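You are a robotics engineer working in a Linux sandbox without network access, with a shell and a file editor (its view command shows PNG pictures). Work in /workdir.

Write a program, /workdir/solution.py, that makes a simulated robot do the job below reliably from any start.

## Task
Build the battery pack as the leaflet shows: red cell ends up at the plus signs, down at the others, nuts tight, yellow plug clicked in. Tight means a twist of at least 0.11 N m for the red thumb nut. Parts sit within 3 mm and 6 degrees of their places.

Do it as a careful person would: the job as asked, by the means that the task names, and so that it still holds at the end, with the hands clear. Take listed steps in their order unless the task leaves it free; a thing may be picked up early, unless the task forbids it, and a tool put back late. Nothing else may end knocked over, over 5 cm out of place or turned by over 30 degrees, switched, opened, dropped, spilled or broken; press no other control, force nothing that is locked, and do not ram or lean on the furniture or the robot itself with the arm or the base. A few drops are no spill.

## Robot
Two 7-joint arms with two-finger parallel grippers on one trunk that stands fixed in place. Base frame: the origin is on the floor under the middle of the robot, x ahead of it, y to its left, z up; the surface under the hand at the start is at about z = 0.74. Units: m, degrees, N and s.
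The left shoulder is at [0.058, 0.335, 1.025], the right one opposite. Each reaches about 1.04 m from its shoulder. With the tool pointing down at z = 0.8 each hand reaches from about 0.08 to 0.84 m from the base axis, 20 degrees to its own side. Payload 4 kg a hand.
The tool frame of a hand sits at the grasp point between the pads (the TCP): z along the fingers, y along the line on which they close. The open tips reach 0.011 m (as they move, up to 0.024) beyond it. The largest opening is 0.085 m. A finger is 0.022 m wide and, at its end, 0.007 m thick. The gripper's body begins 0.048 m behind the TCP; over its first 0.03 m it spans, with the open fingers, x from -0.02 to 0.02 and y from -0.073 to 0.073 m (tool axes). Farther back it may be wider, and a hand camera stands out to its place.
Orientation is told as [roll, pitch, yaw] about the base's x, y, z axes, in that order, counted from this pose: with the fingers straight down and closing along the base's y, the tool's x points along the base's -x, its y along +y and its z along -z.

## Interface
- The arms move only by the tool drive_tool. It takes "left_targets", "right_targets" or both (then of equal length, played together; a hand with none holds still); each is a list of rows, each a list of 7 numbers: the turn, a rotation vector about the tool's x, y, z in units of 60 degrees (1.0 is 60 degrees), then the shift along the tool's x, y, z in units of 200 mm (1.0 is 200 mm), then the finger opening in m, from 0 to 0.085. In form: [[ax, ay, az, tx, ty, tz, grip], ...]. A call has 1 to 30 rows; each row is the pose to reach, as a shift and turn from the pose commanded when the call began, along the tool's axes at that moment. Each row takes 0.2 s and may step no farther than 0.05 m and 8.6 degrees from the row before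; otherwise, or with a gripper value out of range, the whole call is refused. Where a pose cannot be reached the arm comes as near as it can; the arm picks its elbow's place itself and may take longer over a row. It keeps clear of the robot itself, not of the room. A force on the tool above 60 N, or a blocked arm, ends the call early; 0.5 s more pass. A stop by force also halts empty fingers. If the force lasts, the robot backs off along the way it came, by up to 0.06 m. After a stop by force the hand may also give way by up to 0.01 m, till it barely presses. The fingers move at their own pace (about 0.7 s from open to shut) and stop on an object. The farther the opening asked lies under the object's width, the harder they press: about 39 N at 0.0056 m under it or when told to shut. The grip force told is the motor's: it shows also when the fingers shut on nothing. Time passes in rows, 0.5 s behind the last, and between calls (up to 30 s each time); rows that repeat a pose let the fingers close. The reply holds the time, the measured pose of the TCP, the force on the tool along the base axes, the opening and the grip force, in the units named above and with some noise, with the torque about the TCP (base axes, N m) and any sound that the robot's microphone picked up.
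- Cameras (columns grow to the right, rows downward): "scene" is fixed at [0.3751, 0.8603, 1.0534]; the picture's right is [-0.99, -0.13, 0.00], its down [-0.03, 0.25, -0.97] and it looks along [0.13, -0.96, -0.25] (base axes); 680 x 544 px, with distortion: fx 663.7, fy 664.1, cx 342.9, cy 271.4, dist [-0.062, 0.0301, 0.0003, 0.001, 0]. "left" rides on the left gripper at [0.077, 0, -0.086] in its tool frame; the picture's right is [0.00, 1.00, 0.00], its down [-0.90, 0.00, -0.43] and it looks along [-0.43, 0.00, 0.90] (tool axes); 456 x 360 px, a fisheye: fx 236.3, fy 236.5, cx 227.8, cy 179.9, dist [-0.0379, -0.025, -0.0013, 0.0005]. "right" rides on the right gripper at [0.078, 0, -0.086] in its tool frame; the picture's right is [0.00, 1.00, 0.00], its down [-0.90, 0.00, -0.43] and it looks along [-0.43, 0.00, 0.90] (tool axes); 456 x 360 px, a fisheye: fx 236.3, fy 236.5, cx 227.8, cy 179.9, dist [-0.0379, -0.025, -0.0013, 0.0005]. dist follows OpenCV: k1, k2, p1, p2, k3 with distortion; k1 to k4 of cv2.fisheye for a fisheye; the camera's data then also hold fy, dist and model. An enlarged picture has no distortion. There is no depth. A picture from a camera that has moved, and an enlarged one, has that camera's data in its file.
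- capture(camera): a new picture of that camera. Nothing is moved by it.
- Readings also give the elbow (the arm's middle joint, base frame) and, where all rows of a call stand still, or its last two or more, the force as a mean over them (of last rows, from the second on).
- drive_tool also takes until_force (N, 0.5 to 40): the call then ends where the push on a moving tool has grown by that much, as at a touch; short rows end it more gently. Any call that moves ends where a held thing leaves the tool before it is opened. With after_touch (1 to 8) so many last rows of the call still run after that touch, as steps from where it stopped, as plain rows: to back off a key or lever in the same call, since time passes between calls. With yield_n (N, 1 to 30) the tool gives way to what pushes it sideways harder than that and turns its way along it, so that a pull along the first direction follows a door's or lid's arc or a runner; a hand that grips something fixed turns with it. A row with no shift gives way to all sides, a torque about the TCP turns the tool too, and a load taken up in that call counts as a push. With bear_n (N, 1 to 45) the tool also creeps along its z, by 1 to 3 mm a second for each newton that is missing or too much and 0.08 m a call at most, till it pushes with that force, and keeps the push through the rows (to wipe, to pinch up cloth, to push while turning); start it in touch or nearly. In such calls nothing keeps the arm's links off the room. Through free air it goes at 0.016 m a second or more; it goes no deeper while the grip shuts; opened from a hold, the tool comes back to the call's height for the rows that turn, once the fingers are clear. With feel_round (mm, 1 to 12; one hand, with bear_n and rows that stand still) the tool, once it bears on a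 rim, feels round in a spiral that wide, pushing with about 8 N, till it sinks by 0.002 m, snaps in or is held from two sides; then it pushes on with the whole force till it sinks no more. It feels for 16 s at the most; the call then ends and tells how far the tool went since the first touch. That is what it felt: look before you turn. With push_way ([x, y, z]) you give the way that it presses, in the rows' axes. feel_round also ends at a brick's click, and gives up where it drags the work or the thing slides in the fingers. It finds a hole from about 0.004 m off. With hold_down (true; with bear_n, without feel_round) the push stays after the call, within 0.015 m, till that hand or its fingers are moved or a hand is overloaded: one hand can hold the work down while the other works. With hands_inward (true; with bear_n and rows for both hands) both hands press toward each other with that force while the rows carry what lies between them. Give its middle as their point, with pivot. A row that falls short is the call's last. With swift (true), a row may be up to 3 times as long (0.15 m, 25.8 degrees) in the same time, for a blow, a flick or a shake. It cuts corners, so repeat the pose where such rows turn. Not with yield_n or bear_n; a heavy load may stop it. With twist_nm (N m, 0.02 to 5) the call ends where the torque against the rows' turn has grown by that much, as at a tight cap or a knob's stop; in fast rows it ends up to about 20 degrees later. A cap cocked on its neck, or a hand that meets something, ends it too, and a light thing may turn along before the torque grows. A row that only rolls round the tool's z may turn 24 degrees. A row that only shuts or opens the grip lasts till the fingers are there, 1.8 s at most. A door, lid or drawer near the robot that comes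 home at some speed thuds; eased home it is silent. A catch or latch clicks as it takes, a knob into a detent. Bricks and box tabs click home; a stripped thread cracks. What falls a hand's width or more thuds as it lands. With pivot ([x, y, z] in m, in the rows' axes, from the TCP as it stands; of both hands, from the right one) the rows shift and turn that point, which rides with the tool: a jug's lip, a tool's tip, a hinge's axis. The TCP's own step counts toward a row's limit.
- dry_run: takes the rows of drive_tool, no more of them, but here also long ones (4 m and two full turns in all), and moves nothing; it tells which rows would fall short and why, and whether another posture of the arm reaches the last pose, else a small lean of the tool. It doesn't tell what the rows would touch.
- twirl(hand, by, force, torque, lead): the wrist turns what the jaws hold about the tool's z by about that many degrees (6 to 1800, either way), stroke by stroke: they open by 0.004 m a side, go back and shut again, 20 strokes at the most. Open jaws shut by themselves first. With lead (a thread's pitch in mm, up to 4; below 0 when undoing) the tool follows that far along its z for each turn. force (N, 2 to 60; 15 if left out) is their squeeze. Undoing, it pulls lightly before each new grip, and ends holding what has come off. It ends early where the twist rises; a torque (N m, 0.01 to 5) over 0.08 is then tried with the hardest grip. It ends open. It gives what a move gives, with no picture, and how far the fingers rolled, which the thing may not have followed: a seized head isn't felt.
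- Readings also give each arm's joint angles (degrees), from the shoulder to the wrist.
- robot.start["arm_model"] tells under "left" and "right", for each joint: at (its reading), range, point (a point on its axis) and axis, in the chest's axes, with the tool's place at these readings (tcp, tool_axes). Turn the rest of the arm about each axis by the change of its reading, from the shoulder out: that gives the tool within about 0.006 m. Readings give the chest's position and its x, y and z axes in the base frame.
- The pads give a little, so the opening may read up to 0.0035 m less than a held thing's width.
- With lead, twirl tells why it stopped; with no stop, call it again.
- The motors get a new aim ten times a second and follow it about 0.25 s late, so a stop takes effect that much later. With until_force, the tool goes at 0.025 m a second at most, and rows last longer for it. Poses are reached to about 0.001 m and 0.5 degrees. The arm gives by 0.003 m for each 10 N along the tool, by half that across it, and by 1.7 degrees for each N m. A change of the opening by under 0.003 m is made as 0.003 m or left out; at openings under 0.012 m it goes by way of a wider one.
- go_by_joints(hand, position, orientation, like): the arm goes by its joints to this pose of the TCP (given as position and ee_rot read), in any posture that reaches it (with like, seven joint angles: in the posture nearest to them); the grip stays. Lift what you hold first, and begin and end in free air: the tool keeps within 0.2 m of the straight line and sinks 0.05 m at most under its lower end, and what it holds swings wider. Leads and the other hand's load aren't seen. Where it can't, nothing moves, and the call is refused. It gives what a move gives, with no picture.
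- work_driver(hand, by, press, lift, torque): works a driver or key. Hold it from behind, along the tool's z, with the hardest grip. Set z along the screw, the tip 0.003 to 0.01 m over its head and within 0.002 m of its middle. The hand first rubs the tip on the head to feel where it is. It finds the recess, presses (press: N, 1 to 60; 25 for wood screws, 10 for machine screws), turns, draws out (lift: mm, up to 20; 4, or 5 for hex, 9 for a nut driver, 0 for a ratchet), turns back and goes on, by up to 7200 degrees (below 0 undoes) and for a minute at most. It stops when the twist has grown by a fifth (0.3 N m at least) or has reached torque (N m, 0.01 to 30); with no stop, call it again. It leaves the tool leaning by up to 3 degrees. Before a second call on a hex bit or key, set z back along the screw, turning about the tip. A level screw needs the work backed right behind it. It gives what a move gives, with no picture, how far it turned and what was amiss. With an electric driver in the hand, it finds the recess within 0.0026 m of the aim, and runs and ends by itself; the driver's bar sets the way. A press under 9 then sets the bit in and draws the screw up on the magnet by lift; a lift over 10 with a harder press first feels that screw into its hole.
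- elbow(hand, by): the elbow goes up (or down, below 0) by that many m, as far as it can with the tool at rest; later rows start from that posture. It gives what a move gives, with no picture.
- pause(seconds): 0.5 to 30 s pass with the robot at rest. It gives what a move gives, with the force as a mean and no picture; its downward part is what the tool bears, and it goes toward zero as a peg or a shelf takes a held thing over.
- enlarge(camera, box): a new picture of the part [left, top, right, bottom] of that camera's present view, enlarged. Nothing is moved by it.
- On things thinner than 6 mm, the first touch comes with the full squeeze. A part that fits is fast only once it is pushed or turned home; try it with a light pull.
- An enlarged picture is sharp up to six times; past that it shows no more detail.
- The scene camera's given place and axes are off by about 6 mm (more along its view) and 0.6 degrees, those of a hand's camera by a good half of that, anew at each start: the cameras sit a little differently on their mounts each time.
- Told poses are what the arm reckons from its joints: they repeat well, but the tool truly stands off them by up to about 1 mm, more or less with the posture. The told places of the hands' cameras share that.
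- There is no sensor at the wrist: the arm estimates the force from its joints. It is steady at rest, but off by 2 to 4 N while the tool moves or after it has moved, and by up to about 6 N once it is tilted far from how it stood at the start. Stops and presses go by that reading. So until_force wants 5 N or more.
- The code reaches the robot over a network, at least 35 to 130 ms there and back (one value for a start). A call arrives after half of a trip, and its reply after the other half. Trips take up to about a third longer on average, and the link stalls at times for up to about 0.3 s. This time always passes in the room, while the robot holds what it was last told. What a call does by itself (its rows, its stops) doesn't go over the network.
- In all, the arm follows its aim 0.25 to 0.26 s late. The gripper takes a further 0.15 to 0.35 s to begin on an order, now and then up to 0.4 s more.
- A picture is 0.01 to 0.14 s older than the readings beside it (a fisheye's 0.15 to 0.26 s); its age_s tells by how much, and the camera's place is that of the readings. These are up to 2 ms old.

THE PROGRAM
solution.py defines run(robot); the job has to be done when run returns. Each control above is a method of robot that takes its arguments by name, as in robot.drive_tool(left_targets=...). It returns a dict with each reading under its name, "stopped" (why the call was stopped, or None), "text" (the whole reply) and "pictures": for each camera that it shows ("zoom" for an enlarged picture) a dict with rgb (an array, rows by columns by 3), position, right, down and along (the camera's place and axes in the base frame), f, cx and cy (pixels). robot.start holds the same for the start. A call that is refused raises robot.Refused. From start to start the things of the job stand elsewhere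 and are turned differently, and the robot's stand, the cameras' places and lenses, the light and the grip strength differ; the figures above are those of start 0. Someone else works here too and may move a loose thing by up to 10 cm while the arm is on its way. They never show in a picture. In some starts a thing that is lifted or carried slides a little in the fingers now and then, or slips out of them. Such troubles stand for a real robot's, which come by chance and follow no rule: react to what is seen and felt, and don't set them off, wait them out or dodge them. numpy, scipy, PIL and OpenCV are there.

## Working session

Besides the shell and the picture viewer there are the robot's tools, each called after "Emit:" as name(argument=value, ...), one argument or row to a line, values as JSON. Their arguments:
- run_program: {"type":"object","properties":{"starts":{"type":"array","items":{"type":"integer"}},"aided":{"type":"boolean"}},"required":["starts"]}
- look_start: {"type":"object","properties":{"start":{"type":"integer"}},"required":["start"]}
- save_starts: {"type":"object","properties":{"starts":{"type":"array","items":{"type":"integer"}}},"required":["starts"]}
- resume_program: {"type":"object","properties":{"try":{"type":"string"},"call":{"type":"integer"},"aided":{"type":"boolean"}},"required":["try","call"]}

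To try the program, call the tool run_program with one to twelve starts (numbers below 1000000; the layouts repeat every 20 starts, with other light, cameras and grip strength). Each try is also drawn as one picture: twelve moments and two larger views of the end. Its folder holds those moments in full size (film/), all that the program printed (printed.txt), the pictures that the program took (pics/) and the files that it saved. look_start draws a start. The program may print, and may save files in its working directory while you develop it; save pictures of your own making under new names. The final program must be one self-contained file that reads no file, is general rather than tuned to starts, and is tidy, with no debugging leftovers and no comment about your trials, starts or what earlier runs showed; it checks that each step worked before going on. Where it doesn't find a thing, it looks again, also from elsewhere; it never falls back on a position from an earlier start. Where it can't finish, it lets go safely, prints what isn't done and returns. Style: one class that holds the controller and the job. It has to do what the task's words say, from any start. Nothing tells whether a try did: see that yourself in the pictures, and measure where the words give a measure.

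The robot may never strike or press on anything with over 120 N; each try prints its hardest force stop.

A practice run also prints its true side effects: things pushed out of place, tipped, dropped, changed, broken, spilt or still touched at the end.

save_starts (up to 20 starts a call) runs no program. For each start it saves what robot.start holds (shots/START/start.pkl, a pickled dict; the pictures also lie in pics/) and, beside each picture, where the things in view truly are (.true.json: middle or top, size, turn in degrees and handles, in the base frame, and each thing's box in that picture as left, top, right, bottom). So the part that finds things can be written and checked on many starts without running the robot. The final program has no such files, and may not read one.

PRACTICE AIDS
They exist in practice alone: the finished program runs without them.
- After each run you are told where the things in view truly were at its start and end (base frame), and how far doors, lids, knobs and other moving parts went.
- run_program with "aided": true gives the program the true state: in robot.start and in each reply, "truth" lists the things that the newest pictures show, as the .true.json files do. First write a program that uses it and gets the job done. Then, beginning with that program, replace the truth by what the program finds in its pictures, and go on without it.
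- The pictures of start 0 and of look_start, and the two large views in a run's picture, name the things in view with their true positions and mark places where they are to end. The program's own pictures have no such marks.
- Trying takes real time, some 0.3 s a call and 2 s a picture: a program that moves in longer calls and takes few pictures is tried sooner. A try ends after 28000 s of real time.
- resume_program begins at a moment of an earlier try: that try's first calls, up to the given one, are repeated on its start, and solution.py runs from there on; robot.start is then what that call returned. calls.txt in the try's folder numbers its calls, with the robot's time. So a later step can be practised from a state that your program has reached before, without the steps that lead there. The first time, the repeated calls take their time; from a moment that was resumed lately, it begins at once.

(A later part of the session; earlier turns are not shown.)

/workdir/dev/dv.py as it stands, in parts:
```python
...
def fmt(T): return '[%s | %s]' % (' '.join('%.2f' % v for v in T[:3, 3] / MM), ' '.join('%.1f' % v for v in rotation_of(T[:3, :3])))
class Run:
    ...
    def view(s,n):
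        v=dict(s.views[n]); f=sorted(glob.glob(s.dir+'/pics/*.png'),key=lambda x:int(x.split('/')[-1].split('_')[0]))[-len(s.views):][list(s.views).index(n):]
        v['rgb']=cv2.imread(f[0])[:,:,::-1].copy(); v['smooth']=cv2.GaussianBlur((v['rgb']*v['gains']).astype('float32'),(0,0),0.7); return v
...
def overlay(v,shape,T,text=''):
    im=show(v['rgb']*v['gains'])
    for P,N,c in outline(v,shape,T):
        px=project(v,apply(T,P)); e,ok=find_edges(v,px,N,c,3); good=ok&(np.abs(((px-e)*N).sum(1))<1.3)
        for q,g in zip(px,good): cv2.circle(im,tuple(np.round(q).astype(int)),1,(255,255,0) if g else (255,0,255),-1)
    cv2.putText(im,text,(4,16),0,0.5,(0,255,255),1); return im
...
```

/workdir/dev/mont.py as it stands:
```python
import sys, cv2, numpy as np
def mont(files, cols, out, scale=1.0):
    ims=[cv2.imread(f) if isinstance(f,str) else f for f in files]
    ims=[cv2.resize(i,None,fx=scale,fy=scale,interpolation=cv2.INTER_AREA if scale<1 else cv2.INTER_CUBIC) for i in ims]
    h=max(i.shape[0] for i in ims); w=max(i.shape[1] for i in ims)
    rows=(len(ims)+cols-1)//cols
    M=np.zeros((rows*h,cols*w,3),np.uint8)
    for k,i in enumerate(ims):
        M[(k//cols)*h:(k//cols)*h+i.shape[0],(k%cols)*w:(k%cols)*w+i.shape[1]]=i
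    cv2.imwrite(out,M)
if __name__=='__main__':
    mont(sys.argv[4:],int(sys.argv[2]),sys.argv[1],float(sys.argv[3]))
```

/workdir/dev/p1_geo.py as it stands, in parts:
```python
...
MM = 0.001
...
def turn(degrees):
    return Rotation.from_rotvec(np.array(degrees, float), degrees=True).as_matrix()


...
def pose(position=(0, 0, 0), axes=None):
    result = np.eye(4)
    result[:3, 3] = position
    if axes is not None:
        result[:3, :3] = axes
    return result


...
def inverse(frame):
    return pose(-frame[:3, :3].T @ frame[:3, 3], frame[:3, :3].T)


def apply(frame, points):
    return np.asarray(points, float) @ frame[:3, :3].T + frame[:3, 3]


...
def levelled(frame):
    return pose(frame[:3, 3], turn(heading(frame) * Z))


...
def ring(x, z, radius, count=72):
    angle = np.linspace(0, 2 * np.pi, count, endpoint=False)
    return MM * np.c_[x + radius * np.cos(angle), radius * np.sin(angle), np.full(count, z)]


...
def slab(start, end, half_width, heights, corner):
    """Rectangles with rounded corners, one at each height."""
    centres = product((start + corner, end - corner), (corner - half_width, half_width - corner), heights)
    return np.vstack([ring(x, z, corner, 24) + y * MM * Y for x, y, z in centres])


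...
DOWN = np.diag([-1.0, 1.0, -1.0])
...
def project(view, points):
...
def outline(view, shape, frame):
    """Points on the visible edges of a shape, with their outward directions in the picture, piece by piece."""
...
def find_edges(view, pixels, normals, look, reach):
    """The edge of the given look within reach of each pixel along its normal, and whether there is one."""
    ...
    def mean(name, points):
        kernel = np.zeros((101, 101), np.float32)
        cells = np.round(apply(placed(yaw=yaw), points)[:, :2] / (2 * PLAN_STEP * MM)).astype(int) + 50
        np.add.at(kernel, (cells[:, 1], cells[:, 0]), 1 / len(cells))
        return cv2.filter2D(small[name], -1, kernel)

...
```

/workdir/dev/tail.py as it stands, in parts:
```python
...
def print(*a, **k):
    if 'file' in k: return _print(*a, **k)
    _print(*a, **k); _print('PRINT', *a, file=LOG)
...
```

View /workdir/dev/m.png

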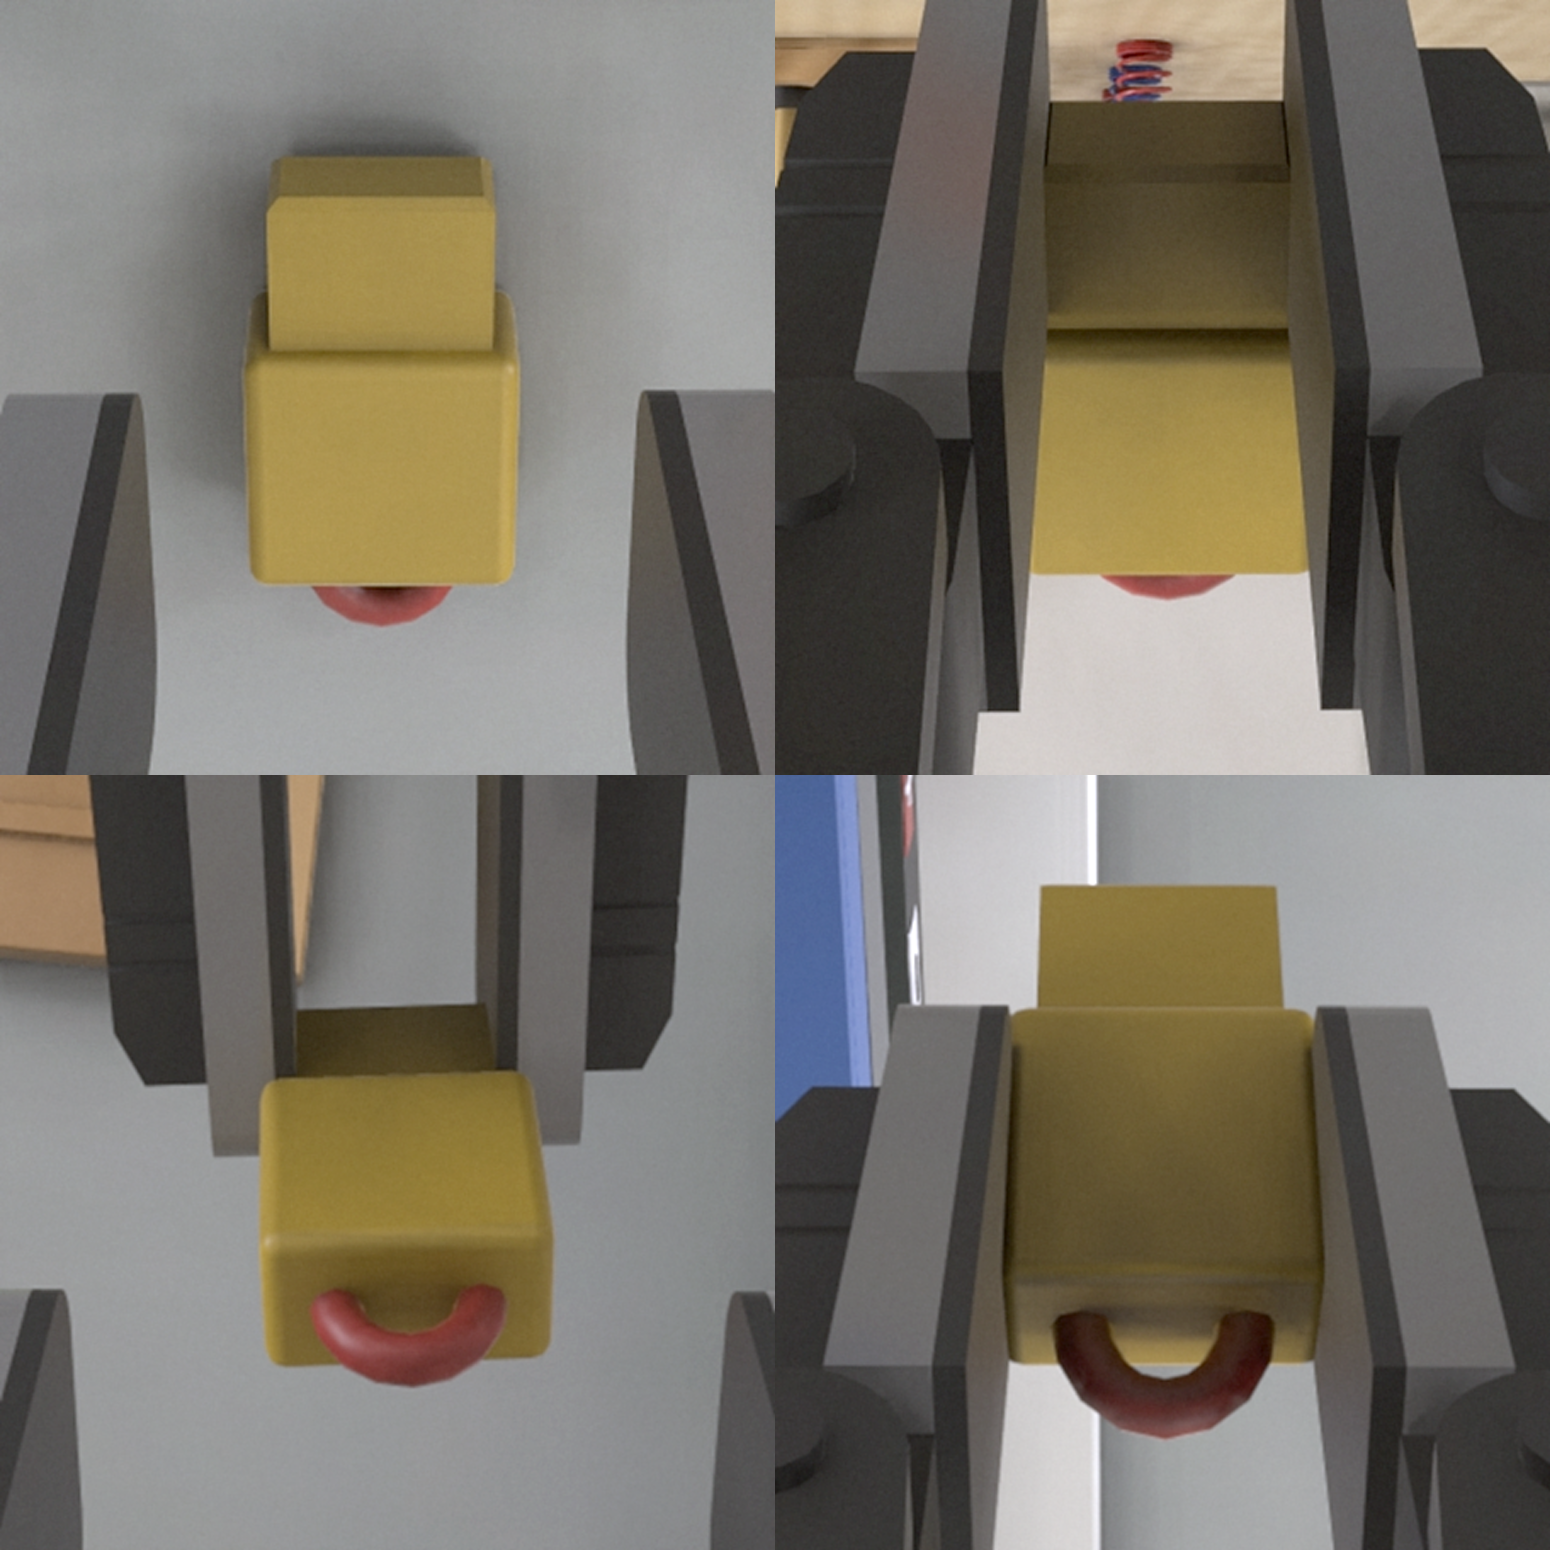

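View /workdir/dev/m2.png

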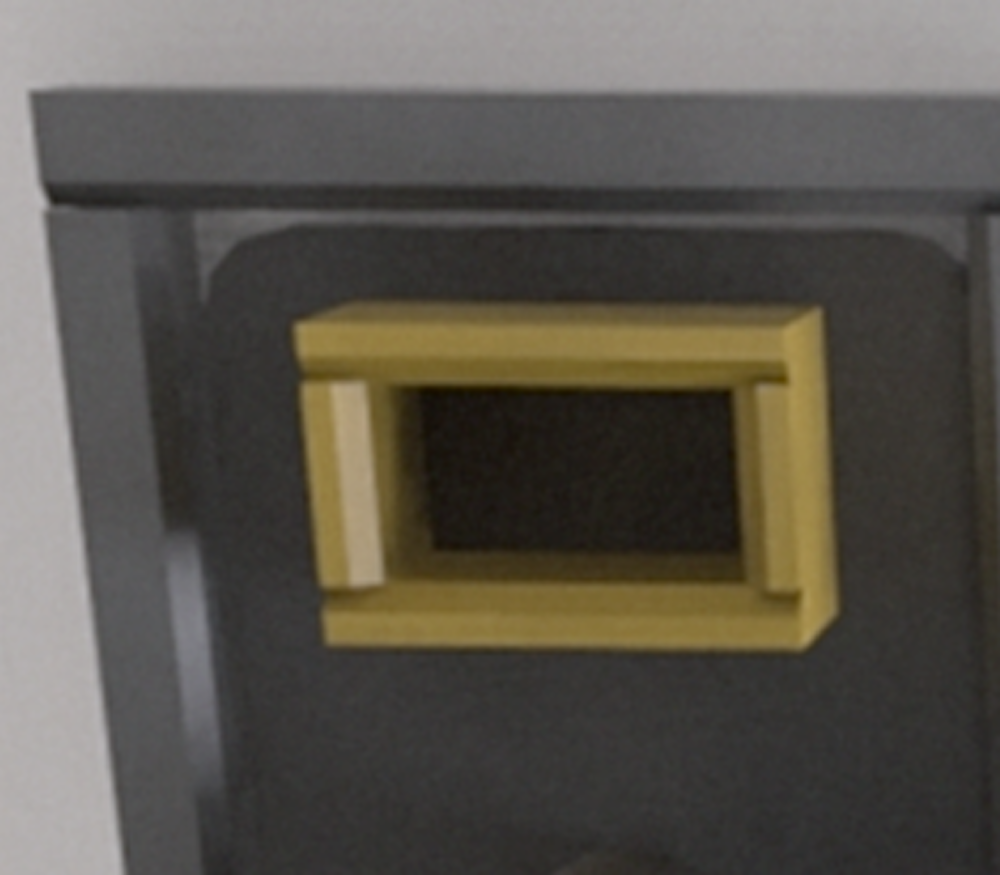

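```bash
cd /workdir && cat > dev/bundle.py <<'E'
import sys; sys.path.insert(0,'dev')
from dv import *
def sdist(hull,pts):
    st=np.roll(hull,-1,0)-hull; L=np.linalg.norm(st,axis=1); k=L>1e-6; n=(st[:,::-1]*[1,-1])[k]/L[k,None]
    return ((pts[:,None]-hull[k][None])*n[None]).sum(2).max(1)
def bundle(groups,shape_of,p0,psig,reaches=(10,6,4,3,3),mask=None):
    """groups: list of (views, pose, slack(6), axes)"""
    p0=np.array(p0,float); x=np.zeros(len(p0)+6*len(groups)); sig=np.r_[psig,np.concatenate([g[2] for g in groups])].astype(float)
    def unpack(x):
        Ts=[]
        for i,g in enumerate(groups):
            c=x[len(p0)+6*i:][:6]; A=g[3]; Ts.append(pose(g[1][:3,3]+A@c[:3]*MM,turn(A@c[3:])@g[1][:3,:3]))
        return p0+x[:len(p0)],Ts
    for reach in reaches:
        p,Ts=unpack(x); sh=shape_of(p); M=[]
        for gi,(g,T) in enumerate(zip(groups,Ts)):
            for v in g[0]:
                for P,N,look in outline(v,sh,T):
                    px=project(v,apply(T,P)); e,ok=find_edges(v,px,N,look,reach)
                    if mask: ok&=mask(v,px)
                    if ok.sum()==0: continue
                    def d(c):
                        q=project(v,apply(T,c[0])); return np.abs(sdist(q[cv2.convexHull(q.astype('float32'),returnPoints=False)[:,0]],px)).mean()
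                    k=int(np.argmin([d(c) for c in sh])); M.append((gi,v,k,e[ok]))
        def res(x):
            p,Ts=unpack(x); sh=shape_of(p); out=[]
            for gi,v,k,e in M:
                q=project(v,apply(Ts[gi],sh[k][0])); out.append(sdist(q[cv2.convexHull(q.astype('float32'),returnPoints=False)[:,0]],e))
            r=np.concatenate(out); s=max(0.7,reach/4)
            return np.r_[np.sign(r)*s*np.sqrt(np.log1p((r/s)**2)),x/sig]
        x=least_squares(res,x,diff_step=None,x_scale=sig,jac=lambda x:np.array([(res(x+0.01*u)-res(x-0.01*u))/0.02 for u in np.eye(len(x))]).T,max_nfev=8).x
    return unpack(x)
E
cat > dev/b_plug.py <<'E'
import sys; sys.path.insert(0,'dev')
from bundle import *
r=Run('009')
def rbox(a,b,w,t,c):
    return np.vstack([slab(a+c-c*np.cos(k),b-c+c*np.cos(k),w-c+c*np.cos(k),(-(t-c+c*np.sin(k)),t-c+c*np.sin(k)),max(c*np.cos(k),0.01)) for k in np.radians([0,22,45,68,90])])
def torus(x,R,r):
    return np.vstack([ring(x,r*np.sin(k),R+r*np.cos(k),36) for k in np.radians([-90,-60,-30,0,30,60,90])])
def shape_of(p):
    Ln,wn,tn,c,Lb,wb,tb,rr,lx,R,r2=p
    t=torus(lx,R,r2); t=t[torus(20,5,1.5)[:,0]>0.0205]
    return [(np.vstack([slab(-Ln+c,0,wn,(-tn,tn),0.01),slab(-Ln,-Ln+c,wn-c,(c-tn,tn-c),0.01)]),'yellow',None),(rbox(0,Lb,wb,tb,rr),'yellow',None),(t,'red',None)]
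F={f[2][0]:f[-1][0] for f in r.fits if f[1]=='plug' and f[-1][1]>0.45}
flat=levelled(F[477]); flat[2,3]=0.7457
V={n:r.view(n) for n in (475,477,484,487,499)}
tl=V[484]['tool']; held=tl@inverse(pose((-0.013,0,0.020),DOWN))
tr=V[499]['tool']
G=[([V[475]],flat,(3,3,.3,.2,.2,5),np.eye(3)),([V[477]],flat,(3,3,.3,.2,.2,5),np.eye(3)),([V[484]],held,(.5,.5,.5,.3,1,.3),tl[:3,:3]),([V[487]],held,(1,1,1,1,1,1),tl[:3,:3]),([V[499]],F[499],(4,1,4,.7,6,.7),tr[:3,:3])]
def mask(v,px):
    if v['n']==484: return (px[:,0]>170)&(px[:,0]<295)
    if v['n']==487: return (px[:,1]>175)|((px[:,0]>185)&(px[:,0]<275))
    return np.ones(len(px),bool)
p,Ts=bundle(G,shape_of,[12,8,4,1,20,10,6,1.5,21,4.5,1.5],[2,1,1,.5,2,1,1,.5,2,2,1],(20,12,6,4,3),mask)
print(p)
ims=[]
for g,T in zip(G,Ts): print(fmt(T),fmt(inverse(g[1])@T)); ims.append(overlay(g[0][0],shape_of(p),T))
print(fmt(pose(axes=DOWN)@inverse(tr)@Ts[-1]))
mont(ims,3,'dev/m.png',1.2)
E
python3 dev/b_plug.py
```

```text
[12.2   7.97  3.51  0.89 19.99  9.88  5.79  1.51 20.75  5.61  0.72]
[559.44 182.22 744.95 | 0.2 0.2 53.7] [-0.57 0.47 -0.75 | 0.2 0.1 -0.1]
[559.52 181.52 746.41 | 0.1 -0.1 53.8] [-1.09 -0.01 0.71 | 0.0 -0.1 -0.0]
[499.88 0.54 900.45 | -36.3 -36.5 -84.9] [-0.30 -0.13 -0.04 | 0.1 -1.5 -0.1]
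[499.94 0.96 903.05 | -34.6 -34.7 -85.4] [1.25 -0.06 2.10 | 0.0 0.9 -0.1]
[551.43 -81.43 861.19 | 47.0 -50.2 75.6] [1.06 -0.04 2.51 | -0.0 0.2 0.2]
[-0.15 -0.04 -32.91 | 0.5 -63.0 0.1]
```

View /workdir/dev/m.png

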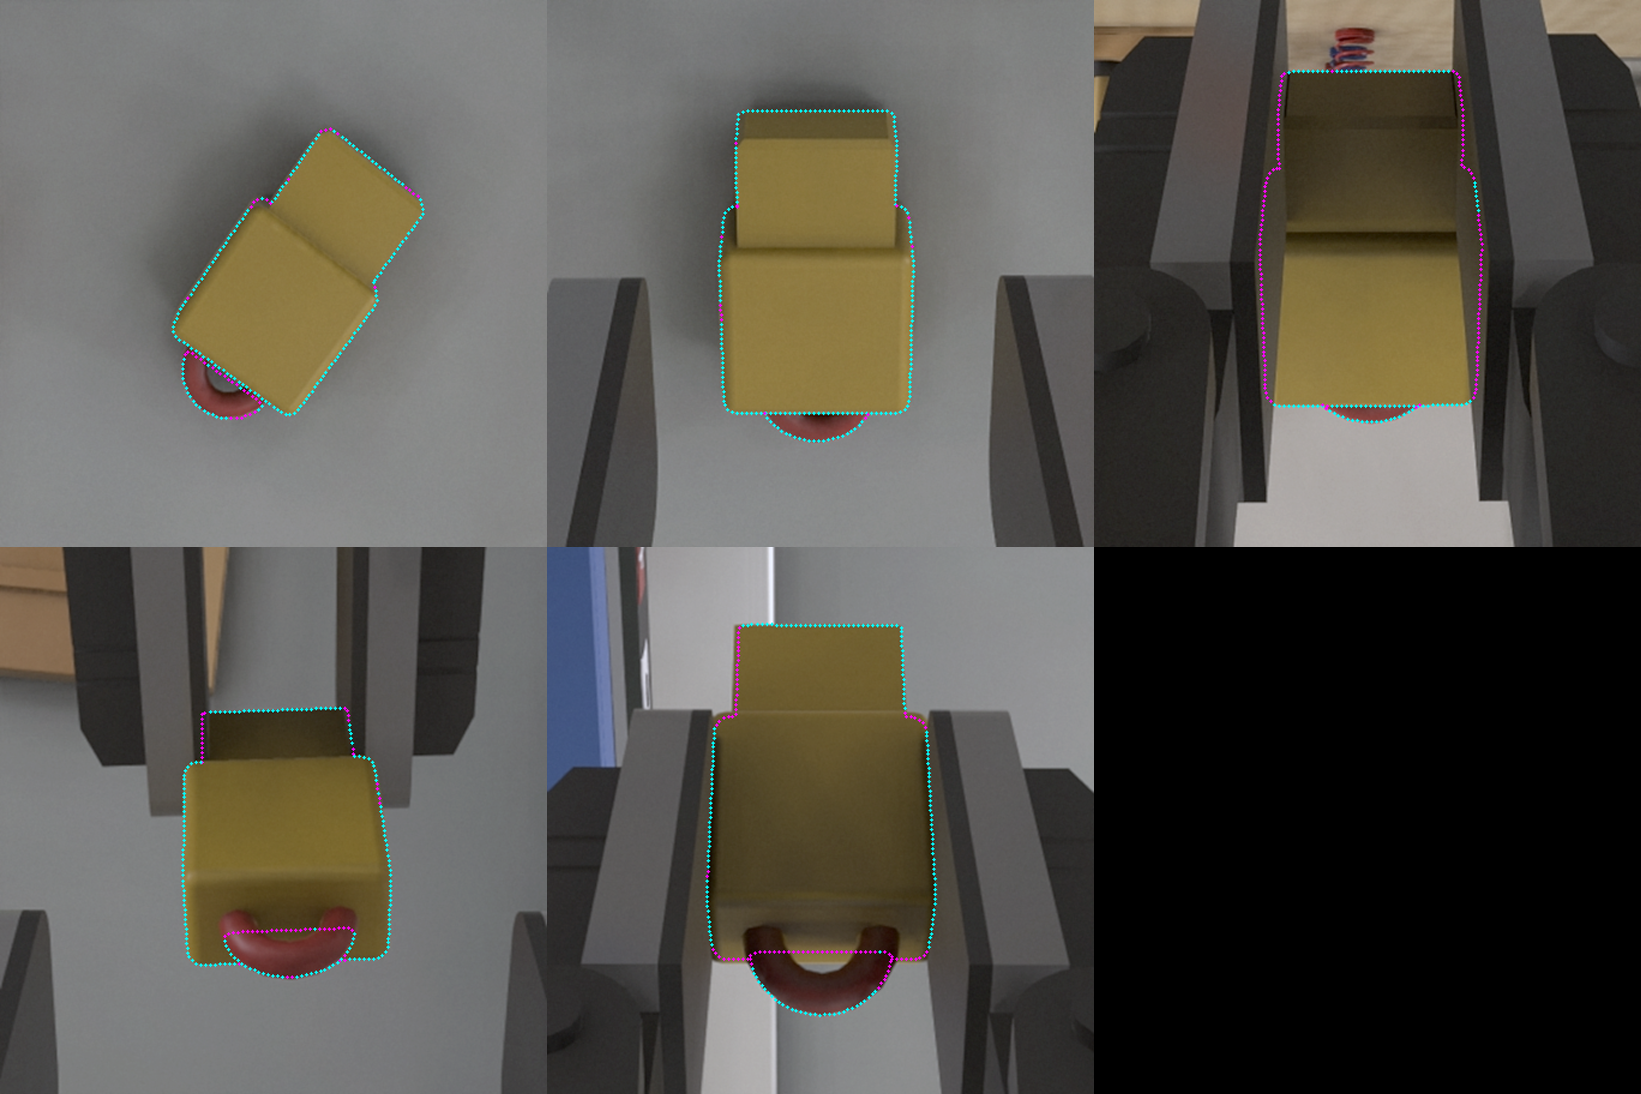

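```bash
cd /workdir && grep -E "STEP|PRINT [sT]|fit (measure_held|fetch_upright|locate|fit_loose)|held|PICK|CAL|Error" runs/009_*/log.txt | cut -c1-200; echo; grep -E "STEP|PRINT [sT]|fit (measure_held|fetch_upright|locate|fit_loose)|held|PICK|CAL|Error" runs/008_*/log.txt | cut -c1-200 | head -60
```

```text
CAL right [-2.01 3.84 -7.41 | -0.0 0.4 -0.3] holder [602.87 -21.64 740.40 | -0.0 -0.0 -95.0] [0.9  0.93 1.01]
CAL left [-0.31 -1.05 5.76 | 0.0 0.3 0.3] holder [602.82 -21.52 739.68 | -0.0 -0.0 -95.1] [0.95 0.98 1.07]
=== STEP cell [-65.00 0.00 31.00 | 0.0 -90.0 0.0] after call 45 cpu 6
PICK cell [463.82 79.10 758.31 | -0.8 -0.4 -7.9] left cost 18.5 [-14.50 0.00 18.37 | 0.0 0.0 0.0]
   fit fit_loose cell [53] q 0.81 [463.92 78.65 758.99 | -3.7 0.4 -7.9] d [0.17 -0.44 0.67 | -2.9 0.6 0.1]
   fit measure_held cell [60] q 0.61 [500.00 -0.53 900.10 | -35.5 -35.2 -84.9] d [0.05 0.08 -0.63 | -0.0 -0.2 0.1]
   held [14.55 0.08 -19.00 | -0.0 -0.2 0.1]
   fit fetch_upright cell [63] q 0.74 [500.37 -1.39 902.90 | -35.2 -35.7 -85.1] d [2.60 0.36 1.36 | 0.3 -0.1 -0.4]
   fit locate feat [72, 74] q 0.60 [602.92 -21.71 739.69 | -0.0 -0.0 -95.1] d [0.18 0.12 0.00 | -0.0 -0.0 -0.1]
   fit measure_held cell [75] q 0.71 [544.47 -161.96 877.06 | -77.0 -70.7 -70.4] d [-1.17 -0.15 -0.88 | 0.0 -0.2 0.0]
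   held [2.03 -0.15 -29.34 | 0.0 -95.2 0.0]
PRINT short cell 1.6097782726881569
=== STEP cell [-13.00 0.00 31.00 | 0.0 -90.0 0.0] after call 80 cpu 8
PICK cell [469.87 120.68 758.49 | -0.6 -2.5 -8.2] left cost 18.3 [-14.50 0.00 18.37 | 0.0 0.0 0.0]
   fit fit_loose cell [88] q 0.82 [469.61 120.28 759.12 | -3.9 0.3 -7.9] d [-0.18 -0.44 0.64 | -3.5 2.6 0.4]
   fit measure_held cell [95] q 0.65 [499.95 0.02 900.46 | -35.0 -35.1 -85.0] d [0.44 -0.01 -0.19 | 0.1 -0.0 -0.0]
   held [14.94 -0.01 -18.56 | 0.1 -0.0 -0.0]
   fit fetch_upright cell [98] q 0.76 [500.04 -0.97 903.07 | -36.3 -34.4 -85.8] d [2.55 0.10 1.15 | -1.4 -0.3 -0.4]
   fit locate feat [107, 109] q 0.69 [603.67 -22.48 739.69 | -0.0 -0.0 -95.1] d [0.70 0.82 0.00 | 0.0 -0.0 0.0]
   fit measure_held cell [110] q 0.68 [545.03 -160.88 878.03 | -73.4 -66.6 -72.7] d [-1.10 -0.17 -0.60 | 0.0 -0.2 0.2]
   held [0.60 -0.17 -28.47 | -0.2 -90.2 0.2]
PRINT short cell 0.8388720931176152
=== STEP cell [39.00 0.00 31.00 | 0.0 -90.0 0.0] after call 115 cpu 9
PICK cell [475.74 162.33 759.43 | -0.9 -2.5 -8.2] left cost 15.1 [-14.50 0.00 18.37 | 0.0 0.0 0.0]
   fit fit_loose cell [123] q 0.78 [475.33 161.70 759.14 | -5.6 0.6 -7.9] d [-0.33 -0.68 -0.29 | -4.9 2.7 0.4]
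   fit measure_held cell [130] q 0.62 [499.95 -0.35 900.01 | -35.4 -35.3 -84.8] d [0.39 -0.30 -0.61 | -0.0 -0.2 0.2]
   held [14.89 -0.30 -18.98 | -0.0 -0.2 0.2]
   fit fetch_upright cell [133] q 0.74 [500.30 -1.24 902.23 | -36.0 -35.1 -85.5] d [2.20 0.35 0.93 | -0.7 -0.2 -0.4]
   fit locate feat [142, 144] q 0.69 [604.02 -22.71 739.69 | -0.0 -0.0 -95.0] d [0.20 0.37 0.00 | -0.0 -0.0 0.1]
   fit measure_held cell [145] q 0.68 [545.72 -161.23 878.09 | -72.8 -66.8 -72.7] d [-0.34 -0.35 -0.35 | 0.2 0.0 0.3]
   held [0.35 -0.35 -27.71 | -0.1 -90.0 0.4]
PRINT short cell 1.403484055798156
=== STEP cell [-39.00 0.00 31.80 | -127.3 -0.0 127.3] after call 150 cpu 10
PICK cell [481.00 204.16 758.88 | 1.2 -0.7 -8.0] left cost 8.2 [14.50 -0.00 18.37 | 0.0 0.0 180.0]
   fit fit_loose cell [158] q 0.94 [481.05 204.06 759.31 | 3.0 -0.9 -7.8] d [0.06 -0.09 0.44 | 1.8 -0.1 0.2]
   fit measure_held cell [164] q 0.61 [500.55 -1.17 898.92 | -34.4 34.5 85.7] d [-0.12 0.10 -0.78 | -0.1 -0.8 0.4]
   held [14.62 -0.10 -19.15 | -1.3 0.2 -179.6]
   fit fetch_upright cell [167] q 0.68 [500.65 -1.88 900.44 | -33.9 35.8 84.8] d [-1.57 -0.08 0.61 | 1.3 0.6 -0.3]
   fit locate feat [177, 179] q 0.78 [604.19 -22.62 739.69 | -0.0 -0.0 -95.0] d [-0.11 0.16 0.00 | 0.0 -0.0 0.0]
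   fit measure_held cell [180] q 0.75 [546.56 -160.92 878.25 | -66.0 71.6 65.4] d [0.48 -0.00 0.33 | -0.1 -0.0 -0.1]
   held [-0.33 0.00 -27.85 | -127.2 -0.2 127.3]
PRINT short cell 0.87168033178353
=== STEP cell [13.00 0.00 31.80 | -127.3 -0.0 127.3] after call 185 cpu 12
PICK cell [487.16 245.77 759.22 | -5.5 -2.0 -8.4] left cost 6.8 [14.50 -0.00 18.37 | 0.0 0.0 180.0]
   fit fit_loose cell [193] q 0.94 [486.82 245.58 758.81 | -4.6 -0.4 -7.8] d [-0.33 -0.21 -0.42 | 0.9 1.7 0.6]
   fit measure_held cell [199] q 0.60 [500.41 0.01 900.61 | -34.9 35.2 85.2] d [0.22 0.14 0.16 | -0.1 -0.4 0.1]
   held [14.28 -0.14 -18.21 | -0.6 0.2 -179.9]
   fit fetch_upright cell [202] q 0.69 [500.68 -0.52 902.07 | -34.2 36.7 84.3] d [-1.41 -0.25 0.66 | 1.5 0.6 -0.2]
   fit locate feat [211, 213] q 0.79 [603.94 -22.60 739.69 | -0.0 -0.0 -95.0] d [-0.00 -0.25 0.00 | -0.0 -0.0 0.0]
   fit measure_held cell [214] q 0.76 [546.13 -161.54 878.48 | -65.6 71.8 65.7] d [0.45 0.04 -0.29 | -0.0 0.1 0.2]
   held [0.29 -0.04 -27.82 | 127.2 -0.2 -127.1]
PRINT short cell 0.6866653828764271
=== STEP cell [65.00 0.00 31.80 | -127.3 -0.0 127.3] after call 219 cpu 13
PICK cell [492.87 287.30 758.90 | 1.7 -2.6 -8.3] left cost 7.9 [14.50 -0.00 18.37 | 0.0 0.0 180.0]
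   fit fit_loose cell [227] q 0.96 [492.69 287.09 759.45 | -1.4 -0.6 -7.8] d [-0.13 -0.22 0.56 | -3.2 1.8 0.5]
   fit measure_held cell [233] q 0.63 [499.00 0.05 900.24 | -34.9 34.2 84.6] d [-0.27 0.17 -0.45 | -0.2 -0.8 -0.4]
   held [14.77 -0.17 -18.82 | 1.2 -0.3 179.6]
   fit fetch_upright cell [236] q 0.67 [499.14 -0.34 902.16 | -34.6 35.3 84.0] d [-1.62 -0.16 1.11 | 1.0 0.6 -0.1]
   fit locate feat [247, 249] q 0.76 [604.11 -22.70 739.69 | -0.0 -0.0 -95.1] d [0.08 0.18 0.00 | -0.0 -0.0 -0.1]
   fit measure_held cell [250] q 0.74 [546.42 -161.23 878.14 | -65.2 71.5 66.1] d [0.18 0.28 -0.76 | -0.0 -0.2 0.3]
   held [0.76 -0.28 -27.55 | 126.9 -0.3 -127.3]
PRINT short cell 0.8435834138147378
=== STEP frame [0.00 0.00 43.00 | 0.0 0.0 0.0] after call 255 cpu 14
PICK frame [446.37 -280.37 739.92 | 0.1 -0.2 -77.7] right cost 0.0 [0.00 0.00 26.96 | 0.0 0.0 0.0]
   fit fit_loose frame [262, 263] q 0.85 [446.27 -280.32 740.22 | -0.0 -0.1 -77.6] d [-0.07 -0.08 0.30 | -0.2 0.0 0.0]
270 t522 travel<locate<line_up<set_in r 18 [ 466.  -228.8  892.8] [0.1, 0.0, -80.5] F [0.3, 3.4, -0.3] o0.0 j4 107 j7 118 ['heard: thud', 'stopped in row 6 (right hand): the held thing left the tool; 
PRINT Trouble: the frame slipped out of the right hand
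=== STEP frame [0.00 0.00 43.00 | 0.0 0.0 0.0] after call 270 cpu 19
PICK frame [435.99 -282.42 736.77 | 1.8 -5.3 -89.5] right cost 0.0 [0.00 0.00 26.96 | 0.0 0.0 0.0]
   fit fit_loose frame [277, 278] q 0.18 [437.76 -283.17 736.61 | 1.5 -4.2 -90.5] d [0.75 1.75 -0.33 | -0.9 0.5 -0.9]
PRINT Trouble: the frame is no longer where it was
=== STEP frame [0.00 0.00 43.00 | 0.0 0.0 0.0] after call 278 cpu 24
PICK frame [444.93 -336.66 739.94 | -0.1 -0.3 -89.9] right cost 0.0 [0.00 0.00 26.96 | 0.0 0.0 0.0]
   fit fit_loose frame [285, 286] q 0.89 [444.91 -336.89 740.28 | -0.1 -0.1 -89.8] d [0.23 -0.02 0.34 | -0.1 0.1 0.1]
   fit locate feat [292, 294] q 0.84 [603.97 -22.59 739.69 | -0.0 -0.0 -94.9] d [-0.09 -0.15 0.00 | -0.0 0.0 0.2]
   fit measure_held frame [295, 296] q 0.87 [545.85 -160.11 874.13 | 0.2 0.1 -95.3] d [-0.43 -0.09 -4.61 | 0.1 0.1 0.0]
   held [-0.43 -0.09 -31.57 | 0.1 0.1 0.0]
PRINT short frame 20.84352271139334
=== STEP link [-52.00 0.00 52.50 | 0.0 0.0 0.0] after call 301 cpu 29
PICK link [730.53 -351.42 739.69 | -4.4 -0.3 38.4] right cost 11.6 [0.00 0.00 31.50 | 0.0 0.0 180.0]
   fit fit_loose link [308] q 0.97 [730.93 -350.83 741.13 | 0.2 -0.8 38.6] d [0.65 0.10 1.46 | 4.1 -1.9 0.2]
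   fit locate feat [314, 316] q 0.34 [603.38 -22.50 739.69 | -0.0 -0.0 -95.1] d [-0.05 -0.60 -0.00 | 0.0 0.0 -0.1]
   fit locate feat [318, 320] q 0.38 [603.33 -21.83 739.69 | -0.0 -0.0 -94.9] d [-0.71 -0.71 0.00 | -0.0 -0.0 0.0]
   fit locate feat [322, 324] q 0.49 [603.93 -22.46 739.69 | -0.0 -0.0 -95.2] d [-0.13 -0.05 0.00 | -0.0 0.0 -0.2]
   fit measure_held link [325] q 0.53 [531.52 -160.13 873.57 | 0.3 -0.3 85.1] d [-0.05 0.12 -0.73 | -0.0 -0.4 0.1]
   held [0.05 -0.12 -32.23 | -0.6 0.1 -179.9]
PRINT short link 0.6972949989310067
=== STEP link [0.00 0.00 52.50 | 0.0 0.0 0.0] after call 332 cpu 30
PICK link [687.38 18.59 740.19 | -3.9 -1.2 3.9] right cost 19.1 [-8.06 0.00 32.80 | 0.0 -8.0 0.0]
   fit fit_loose link [341] q 0.99 [686.81 18.95 741.41 | -0.0 0.9 3.7] d [-0.52 0.31 1.26 | 4.0 2.0 -0.1]
   fit locate feat [349, 351] q 0.67 [604.01 -22.70 739.69 | -0.0 -0.0 -95.0] d [0.23 0.10 0.00 | -0.0 -0.0 0.2]
   fit measure_held link [352] q 0.39 [545.13 -164.87 871.66 | 7.0 5.7 -97.7] d [0.29 -0.82 -0.81 | 0.5 0.1 -2.9]
   fit measure_held link [352] q 0.48 [545.72 -165.05 871.58 | 6.4 5.7 -94.8] d [-0.28 -0.21 4.08 | -0.0 -0.2 0.0]
   held [3.71 -0.21 -34.53 | -0.0 7.8 0.0]
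PRINT short link 1.023968442665506
=== STEP link [52.00 0.00 52.50 | 0.0 0.0 0.0] after call 358 cpu 32
PICK link [480.32 9.05 739.72 | -5.1 0.5 21.9] right cost 11.6 [0.00 0.00 31.50 | 0.0 0.0 180.0]
   fit fit_loose link [367] q 0.93 [480.62 9.61 741.09 | 0.2 -0.5 22.2] d [0.45 0.29 1.41 | 4.9 -2.0 0.3]
   fit locate feat [373, 375] q 0.81 [604.05 -22.66 739.69 | -0.0 -0.0 -95.0] d [-0.04 0.03 0.00 | -0.0 -0.0 0.0]
   fit measure_held link [376] q 0.46 [546.22 -161.36 873.62 | 0.1 -0.2 84.0] d [-0.51 0.11 -0.99 | -0.3 -0.5 -1.1]
   held [0.51 -0.11 -32.49 | 0.8 -0.5 178.9]
PRINT short link 2.318394536112713
=== STEP cover [0.00 0.00 57.00 | 0.0 0.0 0.0] after call 381 cpu 33
PICK cover [575.81 -319.14 740.20 | -0.5 -0.5 81.3] right cost 0.0 [0.00 0.00 26.96 | 0.0 0.0 180.0]
   fit fit_loose cover [388, 389] q 0.99 [576.04 -319.19 740.41 | -0.1 -0.2 81.4] d [-0.02 -0.23 0.21 | 0.5 -0.0 0.1]
   fit locate feat [395, 397] q 0.79 [603.99 -22.58 739.69 | -0.0 -0.0 -95.0] d [-0.08 -0.07 0.00 | 0.0 -0.0 -0.0]
   fit measure_held cover [398, 399] q 0.83 [545.39 -161.10 879.02 | -0.6 0.1 85.4] d [-0.21 0.14 -0.22 | -0.2 0.4 0.1]
   held [0.21 -0.14 -27.18 | 0.6 0.3 -179.9]
PRINT short cover 1.628817692006173
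=== STEP nut [-92.00 0.00 80.50 | 0.0 0.0 0.0] after call 404 cpu 34
PICK nut [709.03 276.10 738.71 | 8.3 -2.2 -6.4] left cost 0.0 [0.00 0.00 27.50 | 0.0 0.0 90.0]
   fit fit_loose nut [412] q 0.88 [708.69 273.97 739.66 | 0.1 0.0 -1.6] d [-0.07 -1.99 1.25 | -8.2 2.1 4.8]
   fit locate feat [418] q 0.86 [603.79 -21.45 739.69 | -0.0 -0.0 -95.0] d [-1.11 -0.30 0.00 | -0.0 0.0 0.0]
   fit measure_held nut [419] q 0.77 [545.76 123.56 877.42 | 0.2 0.1 29.9] d [0.04 -0.06 1.02 | 0.1 -0.2 0.0]
   held [-0.06 -0.04 -26.48 | -0.0 -0.2 -90.0]
PRINT short nut 1.0626293947748593
=== STEP nut [92.00 0.00 80.50 | 0.0 0.0 0.0] after call 427 cpu 35
PICK nut [598.91 344.56 740.48 | 3.8 4.3 -51.0] left cost 0.0 [0.00 0.00 27.50 | 0.0 0.0 120.0]
   fit fit_loose nut [436] q 0.90 [599.34 343.58 740.33 | 0.2 -0.1 -71.0] d [1.04 -0.29 -0.05 | -0.3 -5.6 -19.9]
PICK nut [534.34 -14.08 740.29 | 2.7 -5.1 129.8] right cost 0.0 [0.00 0.00 27.50 | 0.0 0.0 0.0]
   fit fit_loose nut [454] q 0.89 [534.46 -15.17 740.96 | 0.3 0.2 142.4] d [-0.86 0.58 0.76 | 3.4 3.2 12.4]
   fit locate feat [460] q 0.70 [602.02 -20.92 739.69 | -0.0 -0.0 -95.0] d [-0.37 -1.81 0.00 | -0.0 -0.0 -0.0]
   fit measure_held nut [461] q 0.72 [525.36 -152.87 878.25 | -0.4 0.0 -120.0] d [-0.11 -0.42 -0.15 | -0.1 -0.3 -0.0]
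   held [-0.11 -0.42 -27.65 | -0.1 -0.3 -0.0]
PRINT short nut -3.2671638141118535
=== STEP plug [116.00 0.00 22.00 | 0.0 -90.0 0.0] after call 469 cpu 37
PICK plug [559.53 182.77 742.10 | 0.0 2.3 53.9] left cost 1.3 [-13.00 0.00 20.00 | 0.0 0.0 0.0]
   fit fit_loose plug [477] q 0.85 [560.15 182.40 745.06 | -0.3 1.5 53.8] d [-0.03 -0.67 2.97 | -0.6 -0.6 -0.1]
   fit measure_held plug [484] q 0.62 [500.07 4.47 901.29 | -32.1 -31.7 -88.6] d [-2.47 0.04 3.34 | -1.2 4.6 -2.1]
   held [10.53 0.04 -16.66 | -1.2 4.6 -2.1]
   fit fetch_upright plug [487] q 0.50 [500.21 1.00 899.12 | -41.0 -42.0 -83.7] d [1.21 0.27 -3.90 | 1.8 -12.6 1.3]
   fit locate feat [498] q 0.99 [602.74 -20.88 739.69 | -0.0 -0.0 -95.0] d [-0.11 0.72 0.00 | -0.0 -0.0 -0.0]
   fit measure_held plug [499] q 0.73 [551.51 -79.66 859.12 | 47.2 -50.3 75.4] d [-2.40 0.02 -3.80 | 0.4 11.9 -0.3]
   held [1.61 0.02 -34.99 | 0.6 -63.1 -0.0]
PRINT short plug 9.893326086103716 t: 1271.4
PRINT short plug 9.762321859154934 t: 1273.2
PRINT short plug 9.753388817600463 t: 1275.5
```

```bash
cd /workdir && grep -E "^[0-9]+ t" runs/009_*/log.txt | grep -E "lower|screw_on|settle<line_up" | cut -c1-330
```

```text
77 t149 settle<line_up<set_in r 2 [609.3  42.7 815. ] [0.1, 5.2, -95.2] F [0.3, 4.4, 0.2] o22.8 j4 55 j7 54 
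78 t150 lower<set_in r 6 [609.   42.1 801.7] [0.1, 5.1, -95.2] F [-3.8, 1.6, 4.1] o22.8 j4 56 j7 54 
112 t220 settle<line_up<set_in r 2 [605.   -8.5 814. ] [0.2, 0.3, -95.2] F [-1.0, 2.4, -1.7] o22.8 j4 61 j7 63 
113 t222 lower<set_in r 6 [605.2  -8.9 800. ] [0.2, 0.1, -95.2] F [-1.2, 1.9, 5.8] o22.8 j4 61 j7 64 
147 t292 settle<line_up<set_in r 2 [600.6 -61.2 813.6] [0.4, 0.0, -95.4] F [-0.6, 3.1, 0.1] o22.8 j4 70 j7 76 
148 t294 lower<set_in r 7 [600.7 -60.9 799.8] [0.3, -0.1, -95.4] F [-2.8, 3.6, 6.6] o22.8 j4 70 j7 76 
182 t359 settle<line_up<set_in r 2 [607.1  16.1 814.8] [0.1, 0.0, -95.0] F [-0.2, 3.3, -0.8] o22.8 j4 56 j7 72 
183 t361 lower<set_in r 7 [607.6  16.1 800.2] [-0.1, 0.1, -95.0] F [-1.9, 1.2, 4.6] o22.8 j4 56 j7 72 
216 t425 settle<line_up<set_in r 2 [602.8 -35.1 814.8] [0.0, -0.1, -95.0] F [0.1, 2.3, -2.2] o22.8 j4 65 j7 81 
217 t427 lower<set_in r 7 [603.  -35.3 800. ] [0.0, 0.0, -95.0] F [-1.3, 2.0, 5.6] o22.8 j4 66 j7 82 
252 t492 settle<line_up<set_in r 2 [599.1 -86.2 814.2] [0.1, -0.2, -95.0] F [-0.9, 2.0, -1.8] o22.8 j4 73 j7 90 
253 t494 lower<set_in r 7 [598.5 -86.4 799.9] [0.1, -0.1, -95.0] F [-3.2, 2.0, 6.2] o22.8 j4 74 j7 91 
298 t567 settle<line_up<set_in r 2 [604.4 -23.2 856.4] [-0.1, -0.1, -95.0] F [0.4, 2.7, -2.6] o36.0 j4 61 j7 79 
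299 t570 lower<set_in r 16 [604.3 -22.1 835.1] [-0.1, -0.1, -95.0] F [-0.7, 1.9, -1.2] o36.0 j4 62 j7 80 ["stopped in row 11 (right hand): the force on the tool changed by as much as was asked; the commanded pose now lies on the row's line, as far along as the tool got"]
327 t619 settle<line_up<set_in r 2 [609.1  30.3 837.8] [0.3, -0.2, -95.0] F [0.4, 1.1, 5.0] o11.9 j4 52 j7 72 
328 t620 settle<line_up<set_in r 2 [609.4  30.1 836.5] [0.0, -0.6, -95.4] F [-2.0, 3.1, 8.0] o11.9 j4 50 j7 72 
329 t621 settle<line_up<set_in r 2 [609.2  30.  834.9] [0.0, -0.4, -95.3] F [-0.6, 2.6, 7.9] o11.9 j4 51 j7 72 
330 t623 lower<set_in r 5 [608.1  28.9 825.1] [-0.4, -0.6, -95.3] F [0.1, 1.7, 0.2] o11.9 j4 51 j7 72 ["stopped in row 4 (right hand): the force on the tool changed by as much as was asked; the commanded pose now lies on the row's line, as far along as the tool got"]
354 t666 settle<line_up<set_in r 2 [605.3 -15.1 835. ] [0.1, -7.6, -94.9] F [-1.5, 3.4, -3.0] o11.9 j4 53 j7 72 
355 t667 settle<line_up<set_in r 2 [605.2 -15.  835. ] [0.1, -7.6, -94.9] F [-1.6, 3.3, -3.0] o11.9 j4 53 j7 72 
356 t668 lower<set_in r 5 [605.1 -13.9 826.9] [0.1, -7.9, -94.9] F [-3.2, 1.0, 5.6] o11.9 j4 53 j7 72 
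378 t705 settle<line_up<set_in r 2 [599.7 -73.3 833.3] [-0.3, -0.6, -94.2] F [-2.1, 3.1, -1.5] o11.9 j4 69 j7 86 
379 t706 lower<set_in r 4 [600.6 -73.2 827. ] [-0.3, -0.6, -93.7] F [-2.9, 4.3, 6.7] o11.9 j4 69 j7 86 
401 t738 settle<line_up<set_in r 2 [604.  -22.7 852.2] [-0.1, 0.4, -95.2] F [-1.1, 3.8, -0.3] o36.0 j4 61 j7 78 
402 t741 lower<set_in r 11 [604.4 -22.7 825.5] [-0.1, 0.3, -95.2] F [-1.0, 2.8, 6.2] o36.0 j4 63 j7 79 
417 t769 travel<locate<line_up<screw_on l 17 [545.8 123.6 903.9] [0.2, -0.1, 119.9] F [-0.3, 0.4, -0.1] o15.6 j4 82 j7 47 
420 t772 travel<line_up<screw_on l 10 [611.6  70.6 863.9] [0.2, 0.1, 120.0] F [-0.9, 0.4, -0.7] o15.6 j4 64 j7 44 
421 t773 settle<line_up<screw_on l 2 [612.1  70.8 851.1] [0.2, 0.1, 120.0] F [-0.6, 0.4, 0.9] o15.6 j4 65 j7 45 
422 t774 lower<screw_on l 3 [612.1  70.  847.7] [0.2, 0.2, 120.0] F [-1.5, 0.3, 6.4] o15.6 j4 65 j7 45 
423 t836 screw_on l 0 [611.3  70.6 841.7] [-0.4, 0.7, -30.0] F [-0.1, 0.4, 0.1] o24.5 j4 63 j7 165 ['fingers rolled: 870.0', 'strokes: 6']
424 t907 screw_on l 0 [611.2  69.8 840.3] [0.6, 0.4, -30.3] F [0.2, 1.3, 0.7] o24.5 j4 64 j7 163 ['fingers rolled: 900.0', 'strokes: 6']
425 t956 screw_on l 0 [611.2  70.5 839.4] [-0.2, -0.9, 157.7] F [0.0, -0.6, -0.5] o23.5 j4 64 j7 -3 ['fingers rolled: 399.0', 'strokes: 5', 'stopped: the twist at the wrist rose to the torque asked for']
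426 t957 set_fingers<screw_on l 1 [611.2  70.5 839.5] [-0.2, -0.9, 157.7] F [0.1, -0.5, -0.2] o29.6 j4 64 j7 -3 
427 t960 withdraw<screw_on l 8 [611.   70.5 884.2] [-0.2, -0.9, 157.7] F [-0.4, -0.2, -2.5] o29.6 j4 61 j7 -3 
459 t1024 travel<locate<line_up<screw_on r 22 [ 525.7 -153.2  905.9] [-0.1, 0.0, -120.0] F [0.7, 2.6, -1.9] o16.0 j4 90 j7 75 
462 t1027 travel<line_up<screw_on r 9 [ 594.  -113.4  865.2] [0.0, 0.3, -120.0] F [-0.5, 3.5, -2.5] o16.0 j4 74 j7 69 
463 t1028 settle<line_up<screw_on r 2 [ 594.3 -113.3  852.9] [0.0, 0.2, -120.0] F [-3.2, 1.6, -1.7] o16.0 j4 75 j7 70 
464 t1030 lower<screw_on r 3 [ 594.6 -113.3  844.6] [0.0, 0.2, -120.1] F [0.0, 0.4, -1.2] o15.3 j4 76 j7 70 
465 t1092 screw_on r 0 [ 595.1 -113.1  842. ] [-0.7, -1.0, 9.3] F [-0.6, 2.0, -2.7] o24.5 j4 76 j7 -166 ['fingers rolled: 950.0', 'strokes: 6']
466 t1162 screw_on r 0 [ 594.5 -112.   841.2] [-0.9, -0.8, 8.8] F [-2.8, 2.5, -1.8] o24.5 j4 76 j7 -169 ['fingers rolled: 900.0', 'strokes: 6']
467 t1201 screw_on r 0 [ 594.2 -112.2  840.6] [-0.7, 1.0, 98.4] F [-1.4, 3.3, -1.8] o23.5 j4 75 j7 -92 ['fingers rolled: 322.0', 'strokes: 4', 'stopped: the twist at the wrist rose to the torque asked for']
468 t1202 set_fingers<screw_on r 1 [ 594.2 -112.2  840.6] [-0.7, 1.0, 98.4] F [-1.5, 3.3, -1.7] o29.6 j4 75 j7 -92 
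469 t1204 withdraw<screw_on r 8 [ 594.2 -112.3  885.4] [-0.7, 1.0, 98.4] F [0.9, 1.8, -2.4] o29.6 j4 72 j7 -93 
501 t1270 settle<line_up<plug_in r 2 [ 590.8 -153.7  807. ] [-0.5, -26.9, 84.6] F [-2.3, 4.2, -0.4] o20.1 j4 92 j7 -54 
502 t1271 lower<plug_in r 9 [ 591.2 -153.2  802.1] [-0.5, -26.9, 84.6] F [-0.4, 2.2, -1.1] o20.1 j4 92 j7 -54 ["stopped in row 6 (right hand): the force on the tool changed by as much as was asked; the commanded pose now lies on the row's line, as far along as the tool got"]
503 t1273 lower<plug_in r 8 [ 591.3 -153.1  802. ] [-0.2, -26.8, 84.9] F [-1.3, 4.7, -0.5] o20.1 j4 92 j7 -54 ["stopped in row 6 (right hand): the force on the tool changed by as much as was asked; the commanded pose now lies on the row's line, as far along as the tool got"]
504 t1276 lower<plug_in r 8 [ 592.  -154.4  801.9] [-0.4, -27.1, 84.7] F [-1.8, 1.6, 1.6] o20.1 j4 92 j7 -54 ["stopped in row 8 (right hand): the force on the tool changed by as much as was asked; the commanded pose now lies on the row's line, as far along as the tool got"]
```

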